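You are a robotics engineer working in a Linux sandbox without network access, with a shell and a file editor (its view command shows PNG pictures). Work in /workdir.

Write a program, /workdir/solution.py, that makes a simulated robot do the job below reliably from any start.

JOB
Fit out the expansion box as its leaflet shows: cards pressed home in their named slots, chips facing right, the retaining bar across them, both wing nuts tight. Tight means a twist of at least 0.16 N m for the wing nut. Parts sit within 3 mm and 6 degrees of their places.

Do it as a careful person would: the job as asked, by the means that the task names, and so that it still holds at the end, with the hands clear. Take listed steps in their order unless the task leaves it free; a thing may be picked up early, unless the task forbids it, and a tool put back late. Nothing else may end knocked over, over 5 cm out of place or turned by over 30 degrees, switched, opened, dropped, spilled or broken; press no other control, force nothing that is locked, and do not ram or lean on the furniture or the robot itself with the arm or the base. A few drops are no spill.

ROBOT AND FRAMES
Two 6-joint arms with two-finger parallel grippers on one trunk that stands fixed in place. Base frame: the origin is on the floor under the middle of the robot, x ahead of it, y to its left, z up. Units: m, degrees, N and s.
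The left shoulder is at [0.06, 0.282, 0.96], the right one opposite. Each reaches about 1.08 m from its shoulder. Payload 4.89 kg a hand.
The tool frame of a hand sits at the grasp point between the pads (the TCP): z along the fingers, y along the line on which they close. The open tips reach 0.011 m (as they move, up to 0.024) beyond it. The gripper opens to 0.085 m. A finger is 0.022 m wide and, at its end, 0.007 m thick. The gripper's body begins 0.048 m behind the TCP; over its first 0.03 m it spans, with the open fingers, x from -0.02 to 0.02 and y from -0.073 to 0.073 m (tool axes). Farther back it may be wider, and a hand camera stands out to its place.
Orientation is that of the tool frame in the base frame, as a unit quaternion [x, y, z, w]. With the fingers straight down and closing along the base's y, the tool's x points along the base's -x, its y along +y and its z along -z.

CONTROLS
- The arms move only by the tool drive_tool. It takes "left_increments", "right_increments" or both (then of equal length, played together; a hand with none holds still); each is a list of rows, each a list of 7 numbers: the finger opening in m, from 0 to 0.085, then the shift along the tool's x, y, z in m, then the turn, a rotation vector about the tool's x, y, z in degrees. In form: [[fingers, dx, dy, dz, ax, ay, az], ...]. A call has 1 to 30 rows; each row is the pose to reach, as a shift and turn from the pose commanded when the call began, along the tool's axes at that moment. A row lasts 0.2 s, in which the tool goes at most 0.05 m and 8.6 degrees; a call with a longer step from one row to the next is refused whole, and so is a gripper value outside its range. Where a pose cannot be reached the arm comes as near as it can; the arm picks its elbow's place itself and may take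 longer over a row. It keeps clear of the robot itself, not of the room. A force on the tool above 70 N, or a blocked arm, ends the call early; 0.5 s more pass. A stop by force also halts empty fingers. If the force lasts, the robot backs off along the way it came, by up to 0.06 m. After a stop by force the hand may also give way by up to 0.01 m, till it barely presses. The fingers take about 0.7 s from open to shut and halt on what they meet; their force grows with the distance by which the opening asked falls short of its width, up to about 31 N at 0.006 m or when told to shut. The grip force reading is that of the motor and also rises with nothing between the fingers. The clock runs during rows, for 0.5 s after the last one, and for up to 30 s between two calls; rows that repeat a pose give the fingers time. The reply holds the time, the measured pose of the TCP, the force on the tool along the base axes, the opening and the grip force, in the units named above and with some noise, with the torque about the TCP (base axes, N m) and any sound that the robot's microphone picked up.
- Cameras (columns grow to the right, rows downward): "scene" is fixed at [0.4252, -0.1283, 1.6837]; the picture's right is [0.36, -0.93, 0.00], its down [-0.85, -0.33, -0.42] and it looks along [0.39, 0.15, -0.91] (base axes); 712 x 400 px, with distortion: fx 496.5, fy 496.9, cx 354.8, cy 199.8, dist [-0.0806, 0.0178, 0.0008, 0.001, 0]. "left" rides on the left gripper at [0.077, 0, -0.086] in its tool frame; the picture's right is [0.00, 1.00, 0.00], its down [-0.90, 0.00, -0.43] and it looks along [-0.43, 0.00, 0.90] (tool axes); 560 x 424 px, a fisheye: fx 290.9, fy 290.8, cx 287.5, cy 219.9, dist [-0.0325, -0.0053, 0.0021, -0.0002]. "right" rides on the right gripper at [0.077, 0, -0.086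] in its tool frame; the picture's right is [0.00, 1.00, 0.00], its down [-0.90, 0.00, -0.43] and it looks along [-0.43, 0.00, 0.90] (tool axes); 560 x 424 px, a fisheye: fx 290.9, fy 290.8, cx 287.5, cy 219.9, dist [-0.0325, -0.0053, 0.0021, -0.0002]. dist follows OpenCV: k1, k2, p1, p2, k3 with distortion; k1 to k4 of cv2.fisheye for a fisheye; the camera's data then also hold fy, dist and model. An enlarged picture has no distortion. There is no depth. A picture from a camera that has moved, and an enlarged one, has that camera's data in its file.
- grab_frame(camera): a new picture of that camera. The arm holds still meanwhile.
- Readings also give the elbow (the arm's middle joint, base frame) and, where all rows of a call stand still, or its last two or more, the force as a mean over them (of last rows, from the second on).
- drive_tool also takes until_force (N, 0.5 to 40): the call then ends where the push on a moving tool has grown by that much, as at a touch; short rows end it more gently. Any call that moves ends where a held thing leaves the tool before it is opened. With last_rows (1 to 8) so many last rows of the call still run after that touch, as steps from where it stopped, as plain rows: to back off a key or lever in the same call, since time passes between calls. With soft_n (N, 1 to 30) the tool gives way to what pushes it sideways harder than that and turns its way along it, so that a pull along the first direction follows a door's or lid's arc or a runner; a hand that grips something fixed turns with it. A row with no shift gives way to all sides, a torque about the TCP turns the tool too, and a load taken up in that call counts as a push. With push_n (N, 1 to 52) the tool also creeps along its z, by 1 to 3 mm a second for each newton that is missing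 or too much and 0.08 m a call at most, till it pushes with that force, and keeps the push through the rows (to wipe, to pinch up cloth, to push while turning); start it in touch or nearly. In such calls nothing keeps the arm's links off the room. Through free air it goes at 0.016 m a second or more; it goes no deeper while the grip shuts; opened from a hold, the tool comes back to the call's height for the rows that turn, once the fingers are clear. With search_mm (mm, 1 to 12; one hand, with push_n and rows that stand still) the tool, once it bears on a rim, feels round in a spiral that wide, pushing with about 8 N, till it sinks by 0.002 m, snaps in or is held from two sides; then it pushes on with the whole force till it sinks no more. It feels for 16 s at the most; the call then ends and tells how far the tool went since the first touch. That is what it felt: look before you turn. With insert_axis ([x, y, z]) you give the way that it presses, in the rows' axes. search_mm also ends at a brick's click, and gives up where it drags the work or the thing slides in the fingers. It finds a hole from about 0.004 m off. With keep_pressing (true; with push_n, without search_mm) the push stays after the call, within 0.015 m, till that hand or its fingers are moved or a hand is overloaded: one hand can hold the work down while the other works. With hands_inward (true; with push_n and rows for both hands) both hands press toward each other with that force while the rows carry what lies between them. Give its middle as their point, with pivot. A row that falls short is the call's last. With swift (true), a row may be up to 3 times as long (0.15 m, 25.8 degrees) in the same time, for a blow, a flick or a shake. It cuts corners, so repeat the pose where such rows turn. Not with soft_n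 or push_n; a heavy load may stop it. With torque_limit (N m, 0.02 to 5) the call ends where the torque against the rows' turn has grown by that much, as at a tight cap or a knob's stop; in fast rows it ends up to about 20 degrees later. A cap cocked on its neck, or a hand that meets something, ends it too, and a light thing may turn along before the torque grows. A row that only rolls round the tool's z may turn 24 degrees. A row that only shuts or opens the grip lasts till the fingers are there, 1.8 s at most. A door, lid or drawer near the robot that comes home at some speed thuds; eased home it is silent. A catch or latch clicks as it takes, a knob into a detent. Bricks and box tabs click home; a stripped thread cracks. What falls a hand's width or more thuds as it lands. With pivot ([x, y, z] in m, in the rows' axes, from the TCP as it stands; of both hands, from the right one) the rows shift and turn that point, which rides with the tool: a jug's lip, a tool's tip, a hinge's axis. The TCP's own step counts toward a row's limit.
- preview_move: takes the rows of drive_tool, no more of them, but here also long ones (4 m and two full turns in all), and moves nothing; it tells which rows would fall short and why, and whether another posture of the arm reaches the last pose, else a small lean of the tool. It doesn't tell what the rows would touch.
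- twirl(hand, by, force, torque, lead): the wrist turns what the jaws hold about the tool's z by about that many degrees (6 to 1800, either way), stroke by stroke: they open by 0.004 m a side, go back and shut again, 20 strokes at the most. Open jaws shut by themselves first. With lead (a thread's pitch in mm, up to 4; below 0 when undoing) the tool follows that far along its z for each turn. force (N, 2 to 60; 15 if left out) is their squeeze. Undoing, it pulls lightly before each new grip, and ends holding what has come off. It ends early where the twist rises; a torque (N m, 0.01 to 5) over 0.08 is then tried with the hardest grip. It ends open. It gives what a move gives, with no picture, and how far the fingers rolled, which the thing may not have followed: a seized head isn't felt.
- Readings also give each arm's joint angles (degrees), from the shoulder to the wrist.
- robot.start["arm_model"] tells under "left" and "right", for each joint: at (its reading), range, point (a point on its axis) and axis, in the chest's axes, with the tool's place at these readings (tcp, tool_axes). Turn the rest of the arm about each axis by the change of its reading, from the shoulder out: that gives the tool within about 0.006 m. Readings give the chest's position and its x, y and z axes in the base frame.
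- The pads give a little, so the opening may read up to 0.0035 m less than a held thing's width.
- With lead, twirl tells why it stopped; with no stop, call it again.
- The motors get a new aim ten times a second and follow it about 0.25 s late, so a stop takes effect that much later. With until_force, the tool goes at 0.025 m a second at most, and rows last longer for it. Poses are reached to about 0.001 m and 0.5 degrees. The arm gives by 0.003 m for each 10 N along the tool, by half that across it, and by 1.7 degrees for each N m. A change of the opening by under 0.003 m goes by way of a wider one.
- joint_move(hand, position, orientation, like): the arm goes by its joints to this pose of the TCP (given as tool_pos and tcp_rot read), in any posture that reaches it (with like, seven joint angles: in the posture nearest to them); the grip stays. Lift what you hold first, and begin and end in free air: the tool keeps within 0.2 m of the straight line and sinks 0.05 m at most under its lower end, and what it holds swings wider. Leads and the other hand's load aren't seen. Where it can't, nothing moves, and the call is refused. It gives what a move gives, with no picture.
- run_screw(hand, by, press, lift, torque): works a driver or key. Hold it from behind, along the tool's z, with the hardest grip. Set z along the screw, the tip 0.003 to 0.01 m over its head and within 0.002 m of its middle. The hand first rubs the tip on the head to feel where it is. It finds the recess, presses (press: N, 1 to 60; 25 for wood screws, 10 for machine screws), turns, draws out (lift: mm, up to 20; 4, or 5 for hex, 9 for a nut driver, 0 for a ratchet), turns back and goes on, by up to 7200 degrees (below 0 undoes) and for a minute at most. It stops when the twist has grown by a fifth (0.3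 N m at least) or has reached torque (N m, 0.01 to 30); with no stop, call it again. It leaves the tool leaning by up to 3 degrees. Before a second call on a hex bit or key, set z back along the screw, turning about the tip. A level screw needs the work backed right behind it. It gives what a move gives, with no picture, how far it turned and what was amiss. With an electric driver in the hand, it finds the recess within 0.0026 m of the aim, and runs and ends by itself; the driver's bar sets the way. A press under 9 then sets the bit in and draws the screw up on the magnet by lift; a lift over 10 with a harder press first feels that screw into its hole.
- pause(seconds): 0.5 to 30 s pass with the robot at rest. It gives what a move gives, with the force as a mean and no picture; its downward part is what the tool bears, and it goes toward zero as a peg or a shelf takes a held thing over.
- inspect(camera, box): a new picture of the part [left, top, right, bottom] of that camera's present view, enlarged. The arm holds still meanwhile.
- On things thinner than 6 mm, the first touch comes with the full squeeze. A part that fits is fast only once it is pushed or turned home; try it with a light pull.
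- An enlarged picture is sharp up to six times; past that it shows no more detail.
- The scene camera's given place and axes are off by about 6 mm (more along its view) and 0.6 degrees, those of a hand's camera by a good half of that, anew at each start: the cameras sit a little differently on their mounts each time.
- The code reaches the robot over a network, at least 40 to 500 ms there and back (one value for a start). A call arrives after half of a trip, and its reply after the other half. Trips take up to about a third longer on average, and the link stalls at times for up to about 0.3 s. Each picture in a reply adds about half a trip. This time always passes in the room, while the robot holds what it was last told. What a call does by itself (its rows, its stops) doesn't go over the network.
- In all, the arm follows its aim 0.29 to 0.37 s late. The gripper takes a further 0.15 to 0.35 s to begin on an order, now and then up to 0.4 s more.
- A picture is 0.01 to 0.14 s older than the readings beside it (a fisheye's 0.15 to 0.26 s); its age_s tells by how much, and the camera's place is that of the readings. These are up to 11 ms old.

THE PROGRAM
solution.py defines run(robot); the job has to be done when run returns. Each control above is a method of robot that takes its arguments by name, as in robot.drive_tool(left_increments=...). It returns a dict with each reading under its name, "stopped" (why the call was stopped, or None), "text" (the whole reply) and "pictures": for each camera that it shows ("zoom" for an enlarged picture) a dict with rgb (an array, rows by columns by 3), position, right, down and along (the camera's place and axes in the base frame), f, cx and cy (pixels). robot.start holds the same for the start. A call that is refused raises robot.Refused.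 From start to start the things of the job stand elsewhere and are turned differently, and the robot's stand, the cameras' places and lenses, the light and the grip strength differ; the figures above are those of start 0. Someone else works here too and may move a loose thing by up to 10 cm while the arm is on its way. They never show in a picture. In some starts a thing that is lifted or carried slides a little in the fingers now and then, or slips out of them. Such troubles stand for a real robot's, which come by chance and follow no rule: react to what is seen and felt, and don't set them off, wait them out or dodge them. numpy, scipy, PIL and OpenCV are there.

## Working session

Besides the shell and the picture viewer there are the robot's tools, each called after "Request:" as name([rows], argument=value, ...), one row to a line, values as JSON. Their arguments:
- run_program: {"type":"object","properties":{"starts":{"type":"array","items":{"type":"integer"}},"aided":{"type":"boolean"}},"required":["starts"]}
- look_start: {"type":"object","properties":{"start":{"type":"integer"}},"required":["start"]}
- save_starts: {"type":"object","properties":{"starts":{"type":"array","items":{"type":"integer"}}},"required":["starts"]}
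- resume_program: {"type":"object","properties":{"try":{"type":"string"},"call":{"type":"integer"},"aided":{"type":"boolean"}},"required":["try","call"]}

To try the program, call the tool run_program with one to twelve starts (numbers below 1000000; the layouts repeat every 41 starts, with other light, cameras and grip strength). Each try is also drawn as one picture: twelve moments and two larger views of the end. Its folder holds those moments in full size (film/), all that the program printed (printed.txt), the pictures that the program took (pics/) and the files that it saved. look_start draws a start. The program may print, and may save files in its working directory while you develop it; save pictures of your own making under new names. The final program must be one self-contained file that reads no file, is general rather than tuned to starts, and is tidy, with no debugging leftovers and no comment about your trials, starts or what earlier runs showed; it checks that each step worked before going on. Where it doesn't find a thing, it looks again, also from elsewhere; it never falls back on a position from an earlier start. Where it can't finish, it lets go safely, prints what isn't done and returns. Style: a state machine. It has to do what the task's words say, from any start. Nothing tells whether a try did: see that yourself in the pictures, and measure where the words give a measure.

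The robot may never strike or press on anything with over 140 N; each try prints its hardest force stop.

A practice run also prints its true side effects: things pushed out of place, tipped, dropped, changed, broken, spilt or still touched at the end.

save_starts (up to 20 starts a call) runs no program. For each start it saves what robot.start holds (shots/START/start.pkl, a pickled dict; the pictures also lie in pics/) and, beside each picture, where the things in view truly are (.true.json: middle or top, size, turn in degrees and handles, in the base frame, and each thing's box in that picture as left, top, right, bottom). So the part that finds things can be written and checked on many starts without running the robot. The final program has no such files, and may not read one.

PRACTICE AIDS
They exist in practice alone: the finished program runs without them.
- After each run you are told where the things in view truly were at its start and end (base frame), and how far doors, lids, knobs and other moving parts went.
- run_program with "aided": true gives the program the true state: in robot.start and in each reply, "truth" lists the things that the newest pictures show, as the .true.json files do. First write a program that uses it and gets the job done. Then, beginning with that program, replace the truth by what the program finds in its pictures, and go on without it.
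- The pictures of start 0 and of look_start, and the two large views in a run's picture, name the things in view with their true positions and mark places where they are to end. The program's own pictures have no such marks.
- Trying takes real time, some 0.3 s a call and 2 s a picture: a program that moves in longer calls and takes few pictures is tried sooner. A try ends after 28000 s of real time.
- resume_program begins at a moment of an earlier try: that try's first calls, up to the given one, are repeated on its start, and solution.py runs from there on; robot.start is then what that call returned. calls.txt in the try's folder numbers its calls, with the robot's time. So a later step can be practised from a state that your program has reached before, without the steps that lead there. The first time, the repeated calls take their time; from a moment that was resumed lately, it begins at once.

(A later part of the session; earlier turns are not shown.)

```bash
cd /workdir/dev && ls src && wc -l src/* && cat src/a_head.py src/b_robot.py src/c_parts.py
```

```text
a_head.py
b_robot.py
c_parts.py
d_arm.py
e_vision.py
f_find.py
f_loose.py
g_moves.py
h_looks.py
i_plans.py
j_job.py
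  172 src/a_head.py
   73 src/b_robot.py
  224 src/c_parts.py
  143 src/d_arm.py
  255 src/e_vision.py
  149 src/f_find.py
  110 src/f_loose.py
  115 src/g_moves.py
  225 src/h_looks.py
  147 src/i_plans.py
  336 src/j_job.py
 1949 total
"""Fits out the expansion box: five cards, the retaining bar, two wing nuts.

Poses are 4 x 4 matrices, in the base frame unless named otherwise; units are m, degrees and N.
A solid is a pair of corners (low, high) of a block in its owner's frame.
"""
import itertools
from dataclasses import dataclass, field, replace
from functools import cache, cached_property

import cv2
import numpy as np
from numpy.linalg import inv, norm
from scipy.spatial.transform import Rotation

UP = np.array([0.0, 0.0, 1.0])
NO_POINTS = np.zeros((0, 3))


# ---------------------------------------------------------------------------------------- poses

def pose(position=(0, 0, 0), turn=(0, 0, 0)):
    """A pose from a position and a rotation vector."""
    result = np.eye(4)
    result[:3, :3] = cv2.Rodrigues(np.radians(np.array(turn, float)))[0]
    result[:3, 3] = position
    return result


def level(position, yaw):
    return pose(position, UP * yaw)


def put(frame, points):
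    """Points given in a frame, as that frame's parent sees them."""
    return np.asarray(points, float) @ frame[:3, :3].T + frame[:3, 3]


def shifted(frame, shift):
    return pose(shift) @ frame


def turned(frame, point, turn):
    """A pose turned about a point of the base frame."""
    return pose(point, turn) @ pose(-np.asarray(point)) @ frame


def turn_of(frame):
    return Rotation.from_matrix(frame[:3, :3]).as_rotvec(degrees=True)


def tilt(frame):
    """How far a pose's z is from straight up."""
    return np.degrees(np.arccos(np.clip(frame[2, 2], -1, 1)))


def heading(vector):
    return np.degrees(np.arctan2(vector[1], vector[0]))


def direction(yaw):
    return np.array([np.cos(np.radians(yaw)), np.sin(np.radians(yaw)), 0.0])


def between(first, last, share):
    """The pose so far along the straight way from one pose to another."""
    result = first @ pose(turn=share * turn_of(inv(first) @ last))
    result[:3, 3] += share * (last[:3, 3] - first[:3, 3])
    return result


def tool_pose(point, yaw, lean=0.0, depth=0.0):
    """The tool with its fingers down and its camera facing along yaw. A lean tips the fingers
    that way too. The point lies on the tool's axis, depth beyond the TCP."""
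    return level(point, yaw) @ pose(turn=(0, 180 - lean, 0)) @ pose((0, 0, -depth))


# --------------------------------------------------------------------------------------- solids

def block(x, y, z):
    """A solid from three spans; a single number stands for a span of that much each way."""
    return np.array([(-s, s) if np.isscalar(s) else sorted(s) for s in (x, y, z)], float).T


def corners(solids):
    return np.array([c for solid in solids for c in itertools.product(*solid.T)])


def shell(solids, spacing=0.008):
    """Points spread over the faces of solids."""
    points = []
    for low, high in solids:
        steps = [np.linspace(a, b, int((b - a) / spacing) + 2) for a, b in zip(low, high)]
        grid = np.stack(np.meshgrid(*steps), -1).reshape(-1, 3)
        points.append(grid[((grid == low) | (grid == high)).any(1)])
    return np.concatenate(points)


def distance(points, solids, most):
    """The least distance from points to solids, up to a most; below 0 where one lies inside."""
    points = np.ascontiguousarray(points.T)
    for low, high in solids:
        out = np.maximum(low[:, None] - points, points - high[:, None])
        out = out[:, out.max(0) < most]
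        most = (norm(np.maximum(out, 0), axis=0) + np.minimum(out.max(0), 0)).min(initial=most)
    return most


def entry(eye, rays, solids):
    """How many times its length each ray must be drawn out from the eye to meet a solid."""
    solids = np.asarray(solids)
    a, b = ((solids[:, k] - eye) / (rays[:, None] + 1e-12) for k in (0, 1))
    enter, leave = np.minimum(a, b).max(2), np.maximum(a, b).min(2)
    return np.where((enter < leave) & (enter > 0), enter, np.inf).min(1)


def hidden(eye, points, solids):
    """Which points have a solid between them and the eye."""
    return entry(eye, points - eye, solids) < 1 - 0.0015 / norm(points - eye, axis=1)


def filling(solids, spacing):
    """Grains that fill solids. A grain is two vectors: its place and its areas as seen along x, y and z."""
    grains = []
    for low, high in solids:
        size = high - low
        cells = list(itertools.product(*[(np.arange(count) + 0.5) / count for count in np.ceil(size / spacing)]))
        grains += [(low + size * cell, size.prod() / size / len(cells)) for cell in cells]
    return np.array(grains)


def rectangle(x, y):
    (x0, y0, _), (x1, y1, _) = block(x, y, 0)
    return [(x0, y0), (x1, y0), (x1, y1), (x0, y1)]


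def circle(radius, x=0.0, count=16):
    """A counter-clockwise outline whose sides touch a circle."""
    reach = radius / np.cos(np.pi / count)
    return [(reach * direction(yaw))[:2] + (x, 0) for yaw in np.arange(count) * 360 / count]


def prism(outline, top, bottom=None, spacing=0.004, frame=np.eye(4)):
    """Edge samples of an outline (counter-clockwise; clockwise for a hole) drawn out along z.
    A sample is four vectors: its place, its direction and the normals of the two faces that meet there."""
    def line(first, last, *faces):
        count = max(1, round(norm(last - first) / spacing))
        return [(first + (last - first) * (k + 0.5) / count, (last - first) / norm(last - first), *faces)
                for k in range(count)]

    points = np.c_[outline, np.zeros(len(outline))]
    sides = np.cross(np.roll(points, -1, 0) - points, UP)
    sides /= norm(sides, axis=1, keepdims=True)
    samples = []
    for first, last, side, earlier in zip(points, np.roll(points, -1, 0), sides, np.roll(sides, 1, 0)):
        samples += line(first + top * UP, last + top * UP, UP, UP if bottom is None else side)
        if bottom is not None:
            samples += line(first + bottom * UP, last + bottom * UP, -UP, side)
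            if top - bottom > spacing and side @ earlier < 0.5:
                samples += line(first + bottom * UP, first + top * UP, side, earlier)
    samples = np.array(samples) @ frame[:3, :3].T
    samples[:, 0] += frame[:3, 3]
    return samples


def stressed(edges, axis, weight):
    """Edge samples in which those that run along an axis count so many times."""
    return np.repeat(edges, np.where(np.abs(edges[:, 1, axis]) > 0.9, weight, 1), axis=0)


def patch(colour, xs, ys, z):
    """Spots of a colour on a grid. A spot is two vectors: its place and its colour."""
    return np.array([((x, y, z), colour) for x in xs for y in ys], float)


# ------------------------------------------------------------------------------------ the robot

SIDES = {"left": 1, "right": -1}
SHOULDER = np.array([0.06, -0.42, 0.96])     # on the right arm's first axis; the left mirrors it
UPPER_ARM, FOREARM = 0.425, 0.392
WRIST_ASIDE, WRIST_AHEAD, WRIST_TO_TCP = 0.134, 0.1, 0.242
LINK_RADIUS = 0.055
ROLL_RANGE = 172.0
CAMERA_MOUNT = pose((0.077, 0, -0.087), (0, -25.5, 0)) @ pose(turn=(0, 0, 90))
WIDE_OPEN = 0.085


@dataclass
class Posture:
    slack: float            # reach left over; below 0 the pose is out of reach
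    folded: bool            # the elbow is bent too far, or leans back toward the trunk
    locked: bool            # the wrist is nearly straight
    swing: float            # heading of the arm's plane
    roll: float             # the last joint, counted about the tool's z
    links: np.ndarray       # points along the wrist and the forearm


def posture(side, tool):
    """How an arm stands for a pose of its tool, elbow up."""
    mirror = np.array([1.0, -side, 1.0])
    x, z = tool[:3, 0] * mirror, tool[:3, 2] * mirror
    wrist = tool[:3, 3] * mirror - WRIST_TO_TCP * z - SHOULDER
    radius = max(norm(wrist[:2]), WRIST_ASIDE)
    swing = heading(wrist) - np.degrees(np.arcsin(WRIST_ASIDE / radius))
    ahead, aside = direction(swing), direction(swing + 90)
    link = np.cross(z, aside)
    straightness = norm(link)
    link /= straightness
    bend = wrist - WRIST_AHEAD * link
    end = bend - WRIST_ASIDE * aside
    span = norm(end)
    lift = np.arctan2(end[2], end @ ahead) + np.arccos(np.clip(
        (span ** 2 + UPPER_ARM ** 2 - FOREARM ** 2) / (2 * span * UPPER_ARM), -1, 1))
    elbow = UPPER_ARM * (np.cos(lift) * ahead + np.sin(lift) * UP)
    links = np.vstack([np.linspace(wrist + 0.06 * z, wrist, 2), np.linspace(wrist, bend, 3)[1:],
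                       np.linspace(bend, end, 3)[1:], np.linspace(end, elbow, 7)[1:]])
    roll = np.degrees(np.arctan2(np.cross(x, link) @ z, -x @ link))
    return Posture(UPPER_ARM + FOREARM - span, span < 0.25 or lift > np.radians(122), straightness < 0.4,
                   -side * swing, -side * roll, (links + SHOULDER) * mirror)


def tip_depth(opening):
    """How far the finger tips reach beyond the TCP."""
    return np.interp(opening, (0.025, 0.04, 0.055, 0.07, 0.085), (0.024, 0.0232, 0.021, 0.017, 0.011))


def hand_solids(opening):
    return hand_shape(round(opening, 3))[0]


def hand_points(opening):
    return hand_shape(round(opening, 3))[1]


@cache
def hand_shape(opening):
    """The solids of a hand and points all over them, in the tool's frame."""
    half, tip, knuckles = opening / 2, tip_depth(opening), min(0.065 + 0.11 * opening, 0.073)
    solids = [block(0.039, 0.039, (-0.16, -0.075)), block(0.02, 0.045, (-0.08, -0.048)),
              block(0.0145, knuckles, (-0.09, -0.048)),
              block((0.03, 0.1), 0.024, (-0.118, -0.082)), block((-0.052, 0), 0.03, (-0.125, -0.083))]
    links = ((0.011, 0.007, 0), (0.0115, 0.0135, 0.005), (0.0195, 0.017, 0.04), (0.0145, 0.035, 0.044),
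             (0.0145, 0.046, 0.06))       # half the width, the thickness, and how far behind the tip it begins
    solids += [block(width, (sign * half, sign * min(half + thickness, 0.075)), (-0.05, tip - back))
               for sign in (1, -1) for width, thickness, back in links]
    return np.array(solids), np.unique(shell(solids, 0.012), axis=0)


# ------------------------------------------------------------------------------------ the parts
# Box: origin on the table under the tub's middle, slots along x, labels on the -y side.
# Card: origin on top of the handle, chips toward +x. Bar: origin on its top, length along x.
# Nut: origin under the hub, wings along x.

TABLE_HEIGHT = 0.74          # a first guess; it is measured on the box
# Colours are shares of red, green and blue, less a third each, with the box's cream as white.
COLOURS = {"memory": (-0.115, 0.125, -0.01), "video": (-0.145, -0.04, 0.185), "sound": (0.24, -0.12, -0.12),
           "disk": (0.15, 0.065, -0.215), "printer": (-0.03, -0.13, 0.16)}    # in the order of slots and steps
GREEN, STEEL, WOOD = COLOURS["memory"], (-0.022, -0.002, 0.024), (0.07, 0.007, -0.077)
SLOT_X = {name: 0.036 * (index - 2) for index, name in enumerate(COLOURS)}
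POST_X = (-0.104, 0.104)
MAIN_BOARD, RIM, GUIDE_TOP, STUD_TOP = 0.0117, 0.062, 0.066, 0.119
LABEL_Y = (-0.07854, -0.06466)
CARD_HOME, CARD_IN_HOLDER, CARD_HEIGHT, BOARD_HEIGHT = 0.104, 0.091, 0.086, 0.077
BAR_HOME, BAR_ON_REST, BAR_THICKNESS = 0.113, 0.023, 0.008
HUB_HEIGHT, HUB_WIDTH, WING_HEIGHT, WING_SPAN = 0.009, 0.013, 0.017, 0.033

BOX_SOLIDS = np.array(
    [block(0.115, (-0.08, -0.06), (0, RIM)), block(0.115, (0.06, 0.0628), (0, RIM))]
    + [block((s * 0.112, s * 0.115), 0.06, (0, RIM)) for s in (1, -1)]
    + [block((x - r, x + r), r, (0, top)) for x in POST_X
       for r, top in ((0.0055, 0.103), (0.003, STUD_TOP))]
    + [block((x - 0.005, x + 0.005), (s * 0.051, s * 0.06), (0, GUIDE_TOP))
       for x in SLOT_X.values() for s in (1, -1)])
TUB_SOLIDS = np.array([block(0.112, 0.06, (0, MAIN_BOARD))]
                      + [block((x - 0.005, x + 0.005), (-0.042, 0.022), (0, 0.025)) for x in SLOT_X.values()])
CARD_SOLIDS = np.array([block(0.006, 0.027, (-0.016, 0)), block(0.0008, 0.055, (-BOARD_HEIGHT, -0.008)),
                        block(0.0008, (-0.038, 0.018), (-CARD_HEIGHT, -BOARD_HEIGHT))])
BAR_SOLIDS = np.array([block(0.114, 0.01, (-BAR_THICKNESS, 0))])
NUT_SOLIDS = np.array([block(0.0045, 0.0045, (0, HUB_HEIGHT))]
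                      + [block((s * 0.009, s * 0.015), 0.0015, (0.006, 0.015)) for s in (1, -1)])
HOLDER_SOLIDS = np.array([block(0.03, 0.045, (-CARD_IN_HOLDER, -0.067))])    # the stretch around one card
REST_SOLIDS = np.array([block(0.08, 0.025, (-BAR_ON_REST, -0.018))]
                       + [block((s * 0.062, s * 0.078), 0.025, (-0.018, -BAR_THICKNESS)) for s in (1, -1)])


@dataclass(eq=False)
class Model:
    """What a camera is to see of a thing."""
    solids: np.ndarray
    edges: np.ndarray
    spots: np.ndarray
    trust: float            # the share of its edges that a true fit bears out


NO_SPOTS = np.zeros((0, 2, 3))
BOX = Model(
    BOX_SOLIDS,
    np.concatenate([prism(rectangle((x - 0.01644, x + 0.01644), LABEL_Y), RIM) for x in SLOT_X.values()]
                   + [stressed(prism(outline, z, spacing=0.006), 1, 2) for outline, z in (
                       (rectangle(0.1149, (-0.08, 0.0628)), RIM), (rectangle(0.112, 0.06), RIM),
                       (rectangle(0.0921, 0.0361), MAIN_BOARD))]),
    np.concatenate([patch(0.7 * np.array(COLOURS[name]), x + np.linspace(-0.013, 0.013, 3), (-0.076, -0.067), RIM)
                    for name, x in SLOT_X.items()]
                   + [patch(GREEN, (-0.054, -0.018, 0.018, 0.054), (-0.015, 0.015), MAIN_BOARD)]),
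    0.45)

CARD_EDGES = stressed(np.concatenate([prism(rectangle(0.0058, 0.0267), -0.0003, -0.0155),
                                      prism(rectangle(0.0008, 0.0551), -0.008, -BOARD_HEIGHT)]), 0, 5)
BAR_MODEL = Model(
    BAR_SOLIDS,
    np.concatenate([stressed(prism(rectangle(0.114, 0.01), 0, -0.0077, 0.005), 1, 2)]
                   + [prism(circle(0.00385, x)[::-1], 0) for x in POST_X]),
    patch(STEEL, np.linspace(-0.094, 0.094, 9), (-0.006, 0.006), 0), 0.74)
WING = [(0.0063, 0.0018), (0.012, 0.004), (0.0165, 0.01), (0.0165, 0.015), (0.014, 0.017), (0.01, 0.016),
        (0.0053, 0.0087)]
NUT_MODEL = Model(
    NUT_SOLIDS,
    np.concatenate([prism(circle(0.00575), HUB_HEIGHT), prism(circle(0.00306), HUB_HEIGHT), prism(circle(0.007), 0)]
                   + [prism(WING, 0.0016, -0.0016, 0.0015, level((0, 0, 0), yaw) @ pose(turn=(90, 0, 0))) for yaw in (0, 180)]),
    NO_SPOTS, 0.65)


# Models for a part that may show any of its sides.
UPSIDE_DOWN = pose(turn=(0, 180, 0))
CARD_OUTLINE = [(-0.0551, -0.008), (-0.0551, -BOARD_HEIGHT), (-0.038, -BOARD_HEIGHT), (-0.038, -CARD_HEIGHT),
                (0.018, -CARD_HEIGHT), (0.018, -BOARD_HEIGHT), (0.0551, -BOARD_HEIGHT), (0.0551, -0.008)]
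LOOSE_CARD = Model(
    CARD_SOLIDS,
    np.concatenate([prism(rectangle(0.0058, 0.0267), -0.0003, -0.0155, 0.002),
                    prism(CARD_OUTLINE, 0.0008, -0.0008, frame=level((0, 0, 0), 90) @ pose(turn=(90, 0, 0)))]),
    NO_SPOTS, 0.6)
LOOSE_BAR = Model(
    BAR_SOLIDS,
    np.concatenate([BAR_MODEL.edges] + [prism(circle(0.00385, x)[::-1], 0.0077, frame=UPSIDE_DOWN) for x in POST_X]),
    NO_SPOTS, 0.62)
LOOSE_NUT = Model(
    NUT_SOLIDS,
    np.concatenate([NUT_MODEL.edges] + [prism(circle(radius), 0, frame=UPSIDE_DOWN) for radius in (0.007, 0.00306)]),
    NO_SPOTS, 0.65)


def card_model(colour):
    return Model(CARD_SOLIDS, CARD_EDGES, np.concatenate(
        [patch(colour, (-0.0045, 0.0045), np.linspace(-0.024, 0.024, 7), 0),
         patch(colour, (0,), (-0.05, -0.04, 0.04, 0.05), -0.008)]), 0.66)


@dataclass(eq=False)
class Grasp:
    tool: np.ndarray        # the tool's pose in the part's frame
    width: float            # of the part between the pads
    opening: float          # of the fingers as they come and go
    cost: float
    firm: bool = False      # it serves to set the part in, not just to take it up or to pass it on


def grasps(point, yaw, leans, width, room, cost, sink=0.0, corner=0.0, frame=np.eye(4)):
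    """Grasps from both sides of a part, with the camera either way. The finger tips pass the point by
    sink; where they lean, it lies by corner below their middle."""
    tools = [frame @ tool_pose(point, yaw, lean, tip_depth(width) - sink)
             @ pose((-corner * np.clip(lean / 15, -1, 1), 0, 0)) for lean in leans]
    return [Grasp(level((0, 0, 0), side) @ tool @ level((0, 0, 0), roll), width, width + room, cost)
            for tool in tools for side in (0, 180) for roll in (0, 180)]


def firm(some):
    return [replace(grasp, firm=True) for grasp in some]


LEANS = range(0, 31, 5)
CARD_FIRM = [grasp for sink, cost in ((0.025, 0), (0.02, 0.1), (0.014, 0.3), (0.008, 0.6))
             for grasp in grasps((0, 0, -0.008), 90, LEANS, 0.012, 0.01, cost, sink)]
CARD_MAKESHIFT = (
    grasps((0, -0.027, -0.008), 90, (45, 60, 75, 90), 0.012, 0.012, 0.2, 0.018)             # an end of the handle
    + grasps((0, -0.055, -0.05), 90, (60, 75, 90, 105, 120), 0.0045, 0.018, 0.1, 0.024)     # a side of the board
    + grasps((0, -0.055, -0.077), 90, (120, 135, 150), 0.0045, 0.018, 0.3, 0.036)           # its corner
    + grasps((0, 0, -0.086), 90, (150, 165, 180), 0.0045, 0.018, 0.3, 0.032)                # its foot
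    + grasps((0, 0, -0.0065), 0, (90, 105, 120, 135), 0.0534, 0.012, 0.3, 0.003, 0.011)     # the handle's length
    + grasps((0, 0, -0.006), 0, (0, 15, 30, 45, 60), 0.0534, 0.012, 0.5, 0, -0.0055)
    + grasps((0, 0, 0.002), 90, (0, 15, -15, 30, -30), 0.016, 0.012, 0.9, 0, 0.008,         # the handle's height
             pose((0, 0, -0.008), (0, 90, 0))))
BAR_FIRM = [grasp for z, reach, cost in ((-0.013, 0.047, 0), (-0.006, 0.075, 0.7)) for x in np.linspace(-reach, reach, 5)
            for grasp in grasps((x, 0, z), 0, LEANS, 0.02, 0.016, cost + abs(x) * 5, 0, 0.008)]
BAR_MAKESHIFT = [grasp for x in np.linspace(-0.1, 0.1, 7)
                 for z, width, turn in ((-0.002, 0.02, 0), (-0.002, 0.02, 180), (-0.005, BAR_THICKNESS, 90))
                 for grasp in grasps((x, 0, z), 0, (0, 20, -20, 40, -40, 60, -60) if turn == 90 else (0, 20, 40, 60),
                                     width, 0.016, abs(x) * 5, 0, 0.008, pose((0, 0, -0.004), (turn, 0, 0)))]
NUT_FIRM = [grasp for yaw, width, cost in ((90, WING_SPAN, 0), (0, HUB_WIDTH, 0.3), (20, HUB_WIDTH, 0.8),
                                          (-20, HUB_WIDTH, 0.8))
            for grasp in grasps((0, 0, 0.002), yaw, range(0, 41, 5), width, 0.013, cost, 0, 0.008)]
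NUT_MAKESHIFT = [grasp for corner in (-0.007, 0, 0.007)
                 for grasp in grasps((0, 0, 0.0125), 90, range(45, 181, 15), WING_SPAN, 0.013, 0.1, 0.003, corner)]


@dataclass(eq=False)
class Shape:
    """What all parts of a kind share."""
    solids: np.ndarray
    loose: Model
    grasps: list
    rest: float             # height of the origin over the table where the part is laid out
    stand: np.ndarray       # solids of what it is laid out on
    lift: float             # how far it must rise there to be free
    entry: float            # how far over its place it first meets the box
    release: float          # how far over its place it is let go
    play: tuple             # how far it may shift and turn in the fingers
    turns: tuple            # the yaws in which it fits its place
    sweep: tuple = (0,)     # yaws that it passes through while it is set in

    @cached_property
    def points(self):
        return shell(self.solids, 0.015)

    @cached_property
    def middle(self):
        return corners(self.solids).min(0) / 2 + corners(self.solids).max(0) / 2

    @cached_property
    def radius(self):
        return norm(corners(self.solids) - self.middle, axis=1).max()

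    @cached_property
    def grains(self):
        return filling(self.solids, min(self.radius / 6, 0.0115))

    @cached_property
    def area(self):
        """The most that it shows of itself."""
        return self.grains[:, 1].sum(0).max()


CARD = Shape(CARD_SOLIDS, LOOSE_CARD, firm(CARD_FIRM) + CARD_MAKESHIFT, CARD_IN_HOLDER, HOLDER_SOLIDS, lift=0.092,
             entry=GUIDE_TOP + BOARD_HEIGHT - CARD_HOME, release=0, play=(0.0015, 0.004, 0.016, 5, 1, 1), turns=(0,))
BAR = Shape(BAR_SOLIDS, LOOSE_BAR, firm(BAR_FIRM) + BAR_MAKESHIFT, BAR_ON_REST, REST_SOLIDS, lift=0.03,
            entry=STUD_TOP + BAR_THICKNESS - BAR_HOME, release=0.006, play=(0.004, 0.0015, 0.012, 1.5, 6, 1),
            turns=(0, 180))
NUT = Shape(NUT_SOLIDS, LOOSE_NUT, firm(NUT_FIRM) + NUT_MAKESHIFT, 0, (), lift=0.03,
            entry=STUD_TOP - BAR_HOME, release=STUD_TOP - BAR_HOME, play=(0.0015, 0.003, 0.01, 10, 3, 3),
            turns=tuple(range(0, 360, 15)), sweep=(0, -45, -90))


@dataclass(eq=False)
class Part:
    name: str
    shape: Shape
    seat: np.ndarray            # its place, in the box's frame
    model: Model
    colour: tuple
    origin: np.ndarray = None   # where it was first seen
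    pose: np.ndarray = None     # where it is; None while that is not known
    lost: np.ndarray = None     # the point at which it went missing
    failed: list = field(default_factory=list)      # grasps that did not work
    misses: int = 0             # tries to set it in that did not work
    seated: bool = False
    done: bool = False

    def cost(self, grasp):
        """A grasp counts for less with each one like it that did not work."""
        return grasp.cost + 0.5 * sum(norm(turn_of(inv(grasp.tool) @ failed.tool)) < 20 for failed in self.failed)

    def go_missing(self, place):
        self.pose, self.lost, self.seated = None, put(place, self.shape.middle), False


def parts_in_order():
    return ([Part(f"{name} card", CARD, pose((SLOT_X[name], 0, CARD_HOME)), card_model(colour), colour)
             for name, colour in COLOURS.items()]
            + [Part("retaining bar", BAR, pose((0, 0, BAR_HOME)), BAR_MODEL, STEEL)]
            + [Part(f"{side} wing nut", NUT, pose((x, 0, BAR_HOME)), NUT_MODEL, STEEL)
               for side, x in zip(("left", "right"), POST_X)])
```

```bash
cd /workdir/dev && cat src/d_arm.py src/e_vision.py
```

```text
# ------------------------------------------------------------------------------- arm and camera

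class Trouble(Exception):
    """A step did not work out; the state machine looks again and repeats it."""


class Arm:
    """One arm with its gripper and camera. aim is the pose last commanded, tool the one measured."""

    def __init__(self, robot, name):
        self.robot, self.name, self.side = robot, name, SIDES[name]
        self.shoulder = SHOULDER * (1, -self.side, 1)
        self.partner = None     # the other arm
        self.lens = robot.start["pictures"][name]
        self.mount, self.balance, self.calibrated = CAMERA_MOUNT, np.float32([0.9, 0.96, 1.16]), False
        self.heard = ""
        self.note(robot.start)
        self.aim, self.opening, self.still = self.tool, min(self.width, WIDE_OPEN), True
        self.load = None        # the part in the fingers
        self.grasp = None       # how it was taken
        self.held = None        # its pose in the tool's frame
        self.slipped = False    # there was a sign that it has left the fingers

    def note(self, reply):
        self.tool = pose(reply[f"{self.name}_tool_pos"])
        self.tool[:3, :3] = Rotation.from_quat(reply[f"{self.name}_tcp_rot"]).as_matrix()
        self.width = reply[f"{self.name}_grip_width"]
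        self.force = np.array(reply.get(f"{self.name}_mean force", reply[f"{self.name}_contact_force"]))
        self.moment = np.array(reply[f"{self.name}_moment"])
        self.heard += " ".join(line for line in reply["text"].splitlines() if line.startswith("heard"))

    def posture(self, tool):
        return posture(self.side, tool)

    def cargo(self):
        """Points on what the hand holds, in the tool's frame."""
        return put(self.held, self.load.shape.points) if self.load else NO_POINTS

    def hold(self):
        """The grasp as it has turned out."""
        return replace(self.grasp, tool=inv(self.held))

    def has_lost_hold(self):
        """Shut fingers are enough to tell, unless they held a mere board."""
        return self.width < 0.001 and (self.slipped or self.grasp.width > 0.007)

    def drive(self, tools, **options):
        """Runs through poses, one to a row. Returns whether a touch or a twist ended it early."""
        while tools:
            steps = [inv(self.aim) @ tool for tool in tools[:30]]
            steps = list(itertools.takewhile(lambda step: norm(turn_of(step)) < 170, steps))
            rows = [[float(v) for v in (self.opening, *step[:3, 3], *turn_of(step))] for step in steps]
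            reply = self.robot.drive_tool(**{f"{self.name}_increments": rows}, **options)
            self.note(reply)
            self.aim, tools, self.still = tools[len(rows) - 1], tools[len(rows):], False
            miss = inv(self.aim) @ self.tool
            short = "short by" in reply["text"] and (norm(miss[:3, 3]) > 0.004 or norm(turn_of(miss)) > 2.5)
            if reply["stopped"] or short:
                self.aim = self.tool
            self.slipped = "held thing left" in str(reply["stopped"])
            if self.load and (self.slipped or self.has_lost_hold()):
                raise Trouble(f"the {self.load.name} slipped out of the {self.name} hand")
            if reply["stopped"] and options:
                return True
            if reply["stopped"] or short:
                raise Trouble(f"the {self.name} arm: {reply['stopped'] or 'a move fell short'}")
        return False

    def move(self, *goals, step=0.04, rest=2, **options):
        """Goes straight from pose to pose, then stands still for some rows."""
        tools = [self.aim]
        for goal in goals:
            start = tools[-1]
            change = inv(start) @ goal
            count = int(np.ceil(max(norm(change[:3, 3]) / step, norm(turn_of(change)) / 8) - 1e-6))
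            tools += [between(start, goal, (k + 1) / count) for k in range(count)]
        return self.drive(tools[1:] + [goals[-1]] * rest, **options)

    def shift(self, shift, **options):
        return self.move(shifted(self.aim, shift), **options)

    def feel(self, shift, force=4.0, step=0.004):
        """Moves by a shift unless something bars the way; a passing jolt does not count."""
        goal = shifted(self.aim, shift)
        for _ in range(5):
            before = self.tool[:3, 3]
            if not self.move(goal, step=step, rest=0, until_force=force):
                return True
            if (self.tool[:3, 3] - before) @ shift < 0.001 * norm(shift):
                break
        return False

    def roll(self, angle, goal=None, **options):
        """Turns about the tool's z, by any angle, and ends at a goal close to that if there is one."""
        angles = np.linspace(0, angle, int(abs(angle) / 18) + 2)[1:]
        tools = [self.aim @ level((0, 0, 0), part) for part in angles]
        if goal is not None:
            tools += [between(tools[-1], goal, 0.5), goal]
        return self.drive(tools, **options)

    def come_to_rest(self):
        """Waits in free air until the tool stands still."""
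        if not self.still:
            for _ in range(4):
                before = self.tool
                self.wait()
                if norm((self.tool - before)[:3, 3]) < 0.0005:
                    break
            self.aim, self.still = self.tool, True

    def settle(self, goal, point):
        """Brings the measured pose to a goal, judged at a point of the tool's frame."""
        for _ in range(4):
            self.come_to_rest()
            error = put(goal, point) - put(self.tool, point)
            if norm(error[:2]) < 0.0004 and abs(error[2]) < 0.001 and norm(turn_of(goal @ inv(self.tool))) < 0.5:
                return
            self.move(goal, rest=1)

    def grip(self, opening):
        self.opening = opening
        self.drive([self.aim])

    def wait(self, seconds=0.5):
        self.note(self.robot.pause(seconds=seconds))

    def whole_view(self):
        self.come_to_rest()
        return View(self, self.robot.grab_frame(camera=self.name)["pictures"][self.name])

    def view(self, points, margin=0.01):
        """An enlarged picture that takes in the points."""
        self.come_to_rest()
        local = put(inv(self.tool @ self.mount), points)
        pixels = project(self.lens, local)
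        size = np.array(self.lens["rgb"].shape[1::-1])
        half = np.ptp(pixels, axis=0).max() / 2 + margin * self.lens["f"] / norm(local, axis=1).min()
        half = np.clip(half, 40, 190)
        middle = np.clip((pixels.min(0) + pixels.max(0)) / 2, half, size - half)
        box = [int(v) for v in (*(middle - half), *(middle + half))]
        return View(self, self.robot.inspect(camera=self.name, box=box)["pictures"]["zoom"])


# ------------------------------------------------------------------------------------- pictures

def fisheye_radius(lens, angle):
    return angle * (1 + sum(k * angle ** (2 * i + 2) for i, k in enumerate(lens["dist"])))


def project(lens, points):
    """Pixel places of points given in a camera's frame."""
    if lens.get("model") == "fisheye":
        radius = np.maximum(np.hypot(points[..., :1], points[..., 1:2]), 1e-9)
        flat = points[..., :2] * fisheye_radius(lens, np.arctan2(radius, points[..., 2:])) / radius
    else:
        flat = points[..., :2] / np.maximum(points[..., 2:], 1e-6)
    return flat * np.float32([lens["f"], lens.get("fy", lens["f"])]) + np.float32([lens["cx"], lens["cy"]]) - 0.5


def likeness(tints, colour, palest=0.7):
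    """From 0 to 1: how well tints match a colour, which may be somewhat paler or deeper."""
    colour = np.float32(colour)
    depth = np.clip((tints * colour).sum(-1) / (colour * colour).sum(-1), palest, 1.4)
    return np.exp(-((tints - depth[..., None] * colour) ** 2).sum(-1) / 0.05 ** 2)


class View:
    """A picture from a hand's camera, with the pose of that hand."""

    def __init__(self, arm, picture):
        self.arm, self.lens = arm, picture
        self.image = cv2.GaussianBlur(picture["rgb"].astype(np.float32) * arm.balance, (0, 0), 0.7)
        self.size = np.array(self.image.shape[1::-1])
        axes = np.array([picture["right"], picture["down"], picture["along"]]).T
        self.tool = pose(arm.tool[:3, 3])
        self.tool[:3, :3] = Rotation.from_matrix(axes @ CAMERA_MOUNT[:3, :3].T).as_matrix()
        self.hands = [(owner.tool, hand_solids(owner.width)) for owner in (arm, arm.partner)]

    @property
    def camera(self):
        return self.tool @ self.arm.mount

    @property
    def eye(self):
        return self.camera[:3, 3]

    @cached_property
    def tints(self):
        return (self.image + 3) / (self.image + 3).sum(2, keepdims=True) - np.float32(1 / 3)

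    @cached_property
    def faintest(self):
        """The least rise in level from pixel to pixel that stands out of the grain."""
        return max(1.2, 2.2 * np.median(norm(np.diff(self.image, axis=0), axis=2)))

    @cached_property
    def edge_gaps(self):
        """For each of eight directions, how far every pixel is from an edge that runs that way."""
        smooth = cv2.GaussianBlur(self.image, (0, 0), 0.8)
        dx, dy = (cv2.Sobel(smooth, cv2.CV_32F, *order) for order in ((1, 0), (0, 1)))
        edges = cv2.Canny(dx.astype(np.int16), dy.astype(np.int16), 5 * self.faintest, 9 * self.faintest,
                          L2gradient=True) > 0
        runs = np.arctan2((2 * dx * dy).sum(2), (dx * dx - dy * dy).sum(2)) * 4 / np.pi + 4
        return np.stack([cv2.distanceTransform(np.uint8(~(edges & ((runs - k + 0.9) % 8 < 1.8))), cv2.DIST_L2, 3)
                         for k in range(8)])

    def pixels(self, points):
        return project(self.lens, put(inv(self.camera), points))

    def rays(self, pixels):
        """Directions in which pixels look."""
        lens = self.lens
        flat = (pixels + 0.5 - (lens["cx"], lens["cy"])) / (lens["f"], lens.get("fy", lens["f"]))
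        radius = np.maximum(norm(flat, axis=1, keepdims=True), 1e-9)
        angle = np.arctan(radius)
        if lens.get("model") == "fisheye":
            angles = np.linspace(0, 1.5, 200)
            angle = np.interp(radius, fisheye_radius(lens, angles), angles)
        return np.c_[flat / radius * np.sin(angle), np.cos(angle)] @ self.camera[:3, :3].T

    def at_height(self, pixels, height):
        rays = self.rays(pixels)
        return self.eye + rays * (height - self.eye[2]) / np.minimum(rays[:, 2:], -1e-3)

    def colours(self, pixels):
        """The picture at an array of pixel places with two leading axes."""
        return cv2.remap(self.image, pixels.astype(np.float32), None, cv2.INTER_LINEAR,
                         borderMode=cv2.BORDER_REPLICATE)

    def index(self, pixels):
        """Rows and columns of the nearest pixels."""
        return tuple(np.clip(pixels[..., k] + 0.5, 0, self.size[k] - 1).astype(np.int32) for k in (1, 0))

    def inside(self, pixels):
        return ((pixels > 3) & (pixels < self.size - 4)).all(-1)

    def shows(self, points, blockers=()):
        seen = self.inside(self.pixels(points))
        for frame, solids in [*self.hands, *blockers]:
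            local = inv(frame)
            seen &= ~hidden(put(local, self.eye), put(local, points), solids)
        return seen

    def match(self, points, colours, blockers):
        """For those of the points that are in sight, how well they show their colours."""
        return likeness(self.tints[self.index(self.pixels(points))], colours, 0.5)[self.shows(points, blockers)]


# --------------------------------------------------------------------------------- fitting models

def misfit(view, edges, spots, places, tolerance):
    """For each of many poses, from 0 to 1: how far the picture is from showing the edges and colours."""
    local = (inv(view.camera) @ places).astype(np.float32)
    turns, shifts = local[:, :3, :3].transpose(0, 2, 1), local[:, None, :3, 3]
    costs = []
    if len(edges):
        edges = edges.astype(np.float32)
        points = edges[:, 0] @ turns + shifts
        pixels = project(view.lens, points)
        run = project(view.lens, points + 0.001 * edges[:, 1] @ turns) - pixels
        ways = np.round(np.arctan2(run[..., 1], run[..., 0]) * 8 / np.pi).astype(np.int32) % 8
        eyes = -(turns @ local[:, :3, 3:])[..., 0]
        facing = np.maximum(*(eyes @ edges[:, k].T - (edges[:, 0] * edges[:, k]).sum(1) for k in (2, 3))) > 0
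        limit = np.maximum(tolerance * view.lens["f"] / norm(shifts, axis=2), 2)
        gaps = np.minimum(view.edge_gaps[(ways, *view.index(pixels))] / limit, 1)
        costs.append((np.where(view.inside(pixels), gaps, 0.7) * facing).sum(1) / np.maximum(facing.sum(1), 1))
    if len(spots):
        pixels = project(view.lens, spots[:, 0].astype(np.float32) @ turns + shifts)
        match = likeness(view.tints[view.index(pixels)], spots[:, 1], 0.5)
        costs.append(1 - (match * view.inside(pixels)).mean(1))
    return np.mean(costs, axis=0) if costs else np.ones(len(places))


def scatter(places, spread, count, generator):
    """So many poses near the given ones. A spread is three shifts and three turns, in the pose's frame."""
    offsets = generator.uniform(-1, 1, (count, 6)) * spread
    steps = np.tile(np.eye(4), (count, 1, 1))
    steps[:, :3, :3] = Rotation.from_rotvec(offsets[:, 3:], degrees=True).as_matrix()
    steps[:, :3, 3] = offsets[:, :3]
    return places[np.arange(count) % len(places)] @ steps


def narrow_down(sights, spots, places, spread, tolerance, rounds=3):
    """Keeps the poses that fit best and tries new ones ever closer to them. A sight is a view and
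    the edges to look for in it. Returns the poses, best first, and their misfits."""
    generator = np.random.default_rng(0)
    for step in range(rounds + 1):
        costs = np.mean([misfit(view, edges[::len(edges) // 110 + 1], spots, places, tolerance)
                         for view, edges in sights], axis=0)
        best = np.argsort(costs)[:30]
        if step == rounds:
            return places[best], costs[best]
        places = np.concatenate([places[best], scatter(places[best], spread, 1200, generator)])
        spread, tolerance = np.multiply(spread, 0.5), max(0.6 * tolerance, 0.001)


def visible(view, model, place, blockers):
    """The model's edge samples that a view should show."""
    edges = model.edges
    sight = put(inv(place), view.eye) - edges[:, 0]
    sight /= norm(sight, axis=1, keepdims=True)
    facing = (edges[:, 2:] * sight[:, None]).sum(2).max(1) > 0.02
    across = np.abs((edges[:, 1] * sight).sum(1)) < 0.997
    return edges[facing & across & view.shows(put(place, edges[:, 0]), [(place, model.solids), *blockers])]


def find_edges(view, edges, place, reach):
    """Looks across each edge sample for the edge in the picture. Returns a function that gives, for
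    any pose, how far the samples that found one are from it, in metres."""
    points = put(place, edges[:, 0])
    pixels = view.pixels(points)
    run = view.pixels(put(place, edges[:, 0] + 1e-4 * edges[:, 1])) - pixels
    run /= norm(run, axis=1, keepdims=True)
    across = run[:, ::-1] * (1, -1)
    scale = np.median(norm(points - view.eye, axis=1)) / view.lens["f"]
    reach = max(reach / scale, 1.5)
    steps = np.arange(-int(2 * reach) - 4, int(2 * reach) + 5) / 2
    lines = pixels[:, None] + steps[:, None] * across[:, None]
    profiles = np.mean([view.colours(lines + k * run[:, None]) for k in (-2, -1, 0, 1, 2)], axis=0)
    rise = norm(profiles[:, 4:] - profiles[:, :-4], axis=2) / 2
    before, here, after, steps = rise[:, :-2], rise[:, 1:-1], rise[:, 2:], steps[3:-3]
    peaks = (here >= before) & (here > after) & (here > view.faintest)
    choice = (peaks * np.sqrt(here) * np.exp(-(steps / reach) ** 2)).argmax(1)
    rows = np.flatnonzero(peaks.any(1))
    before, here, after = (a[rows, choice[rows]] for a in (before, here, after))
    offsets = steps[choice[rows]] + 0.25 * (before - after) / (before - 2 * here + after)
    found = (pixels[rows] * across[rows]).sum(1) + offsets
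    return lambda at: ((view.pixels(put(at, edges[rows, 0])) * across[rows]).sum(1) - found) * scale


def adjust(errors, start, spread, width):
    """Least squares for offsets that are expected within a spread; errors over the width count little."""
    spread = np.asarray(spread, float)
    shares = np.divide(start, spread, out=np.zeros(len(spread)), where=spread > 0)
    for _ in range(4):
        now = errors(shares * spread)
        slopes = np.array([errors((shares + 1e-3 * unit) * spread) - now for unit in np.eye(len(spread))]) / 1e-3
        weighted = slopes / (1 + (now / width) ** 2) * 8 / max(len(now), 1) / 0.0002 ** 2
        shares -= np.linalg.solve(weighted @ slopes.T + np.eye(len(spread)), weighted @ now + shares)
    return shares * spread


def locate(views, model, guess, spread, blockers=()):
    """The pose near a guess in which a model fits the views, and how far they bear it out, from 0 to 1."""
    def sights(place):
        found = [(view, visible(view, model, place, blockers)) for view in views]
        return [(view, edges) for view, edges in found if len(edges) > 10]

    def moved(offsets):
        return guess @ pose(offsets[:3], offsets[3:])

    def fit(start, scope, tolerance):
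        if not sights(start):
            return guess, 0.0
        places = scatter(start[None], scope, 2500, np.random.default_rng(0))
        rough = inv(guess) @ narrow_down(sights(start), model.spots, places, np.multiply(scope, 0.25), tolerance)[0][0]
        offsets = np.r_[rough[:3, 3], turn_of(rough)]
        for reach in (0.0014, 0.0009, 0.0007):
            seen = sights(moved(offsets))
            if not seen:
                return guess, 0.0
            gauges = [find_edges(view, edges, moved(offsets), reach) for view, edges in seen]
            offsets = adjust(lambda o: np.concatenate([gauge(moved(o)) for gauge in gauges]), offsets, spread, reach / 3)
        place = moved(offsets)
        borne_out = sum((np.abs(gauge(place)) < 0.0005).sum() for gauge in gauges) / sum(len(edges) for _, edges in seen)
        spots = put(place, model.spots[:, 0])
        match = np.concatenate([view.match(spots, model.spots[:, 1], blockers) for view in views])
        return place, borne_out * (min(match.mean() / 0.4, 1) if len(match) else 1)

    first = fit(guess, spread, max(max(spread[:3]) / 3, 0.0015))
    if first[1] > 0.95 or max(spread[:3]) <= 0.004:
        return first
    return max(first, fit(first[0], np.minimum(spread, (0.004, 0.004, 0.004, 2, 2, 2)), 0.001), key=lambda pair: pair[1])


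def calibrate_camera(views, guess, blockers):
    """Finds how a hand's camera really sits, from views of the box. Returns the box's pose."""
    arm = views[0].arm
    fits = [(view, *locate([view], BOX, guess, (0.012, 0.012, 0.012, 1, 1, 3), blockers)) for view in views]
    fits = [(view, place) for view, place, share in fits if share > BOX.trust]
    if len(fits) < 4:
        raise Trouble(f"the {arm.name} camera does not see the box well enough")

    def errors(offsets):
        arm.mount = CAMERA_MOUNT @ pose(offsets[6:9], offsets[9:])
        return np.concatenate([gauge(guess @ level(offsets[:3], offsets[5])) for gauge in gauges])

    offsets, spread = np.zeros(12), (0.05, 0.05, 0.05, 0, 0, 10, 0.02, 0.02, 0.02, 3, 3, 3)
    for width in (0.01, 0.0004, 0.0002):
        gauges = [find_edges(view, visible(view, BOX, place, blockers), place, 0.0008) for view, place in fits]
        offsets = adjust(errors, offsets, spread, width)
        left, box = np.median(np.abs(errors(offsets))), guess @ level(offsets[:3], offsets[5])
        fits = [(view, box) for view, _ in fits]
    if left > 0.0004:
        raise Trouble(f"the views of the {arm.name} camera do not agree")
    return box
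```

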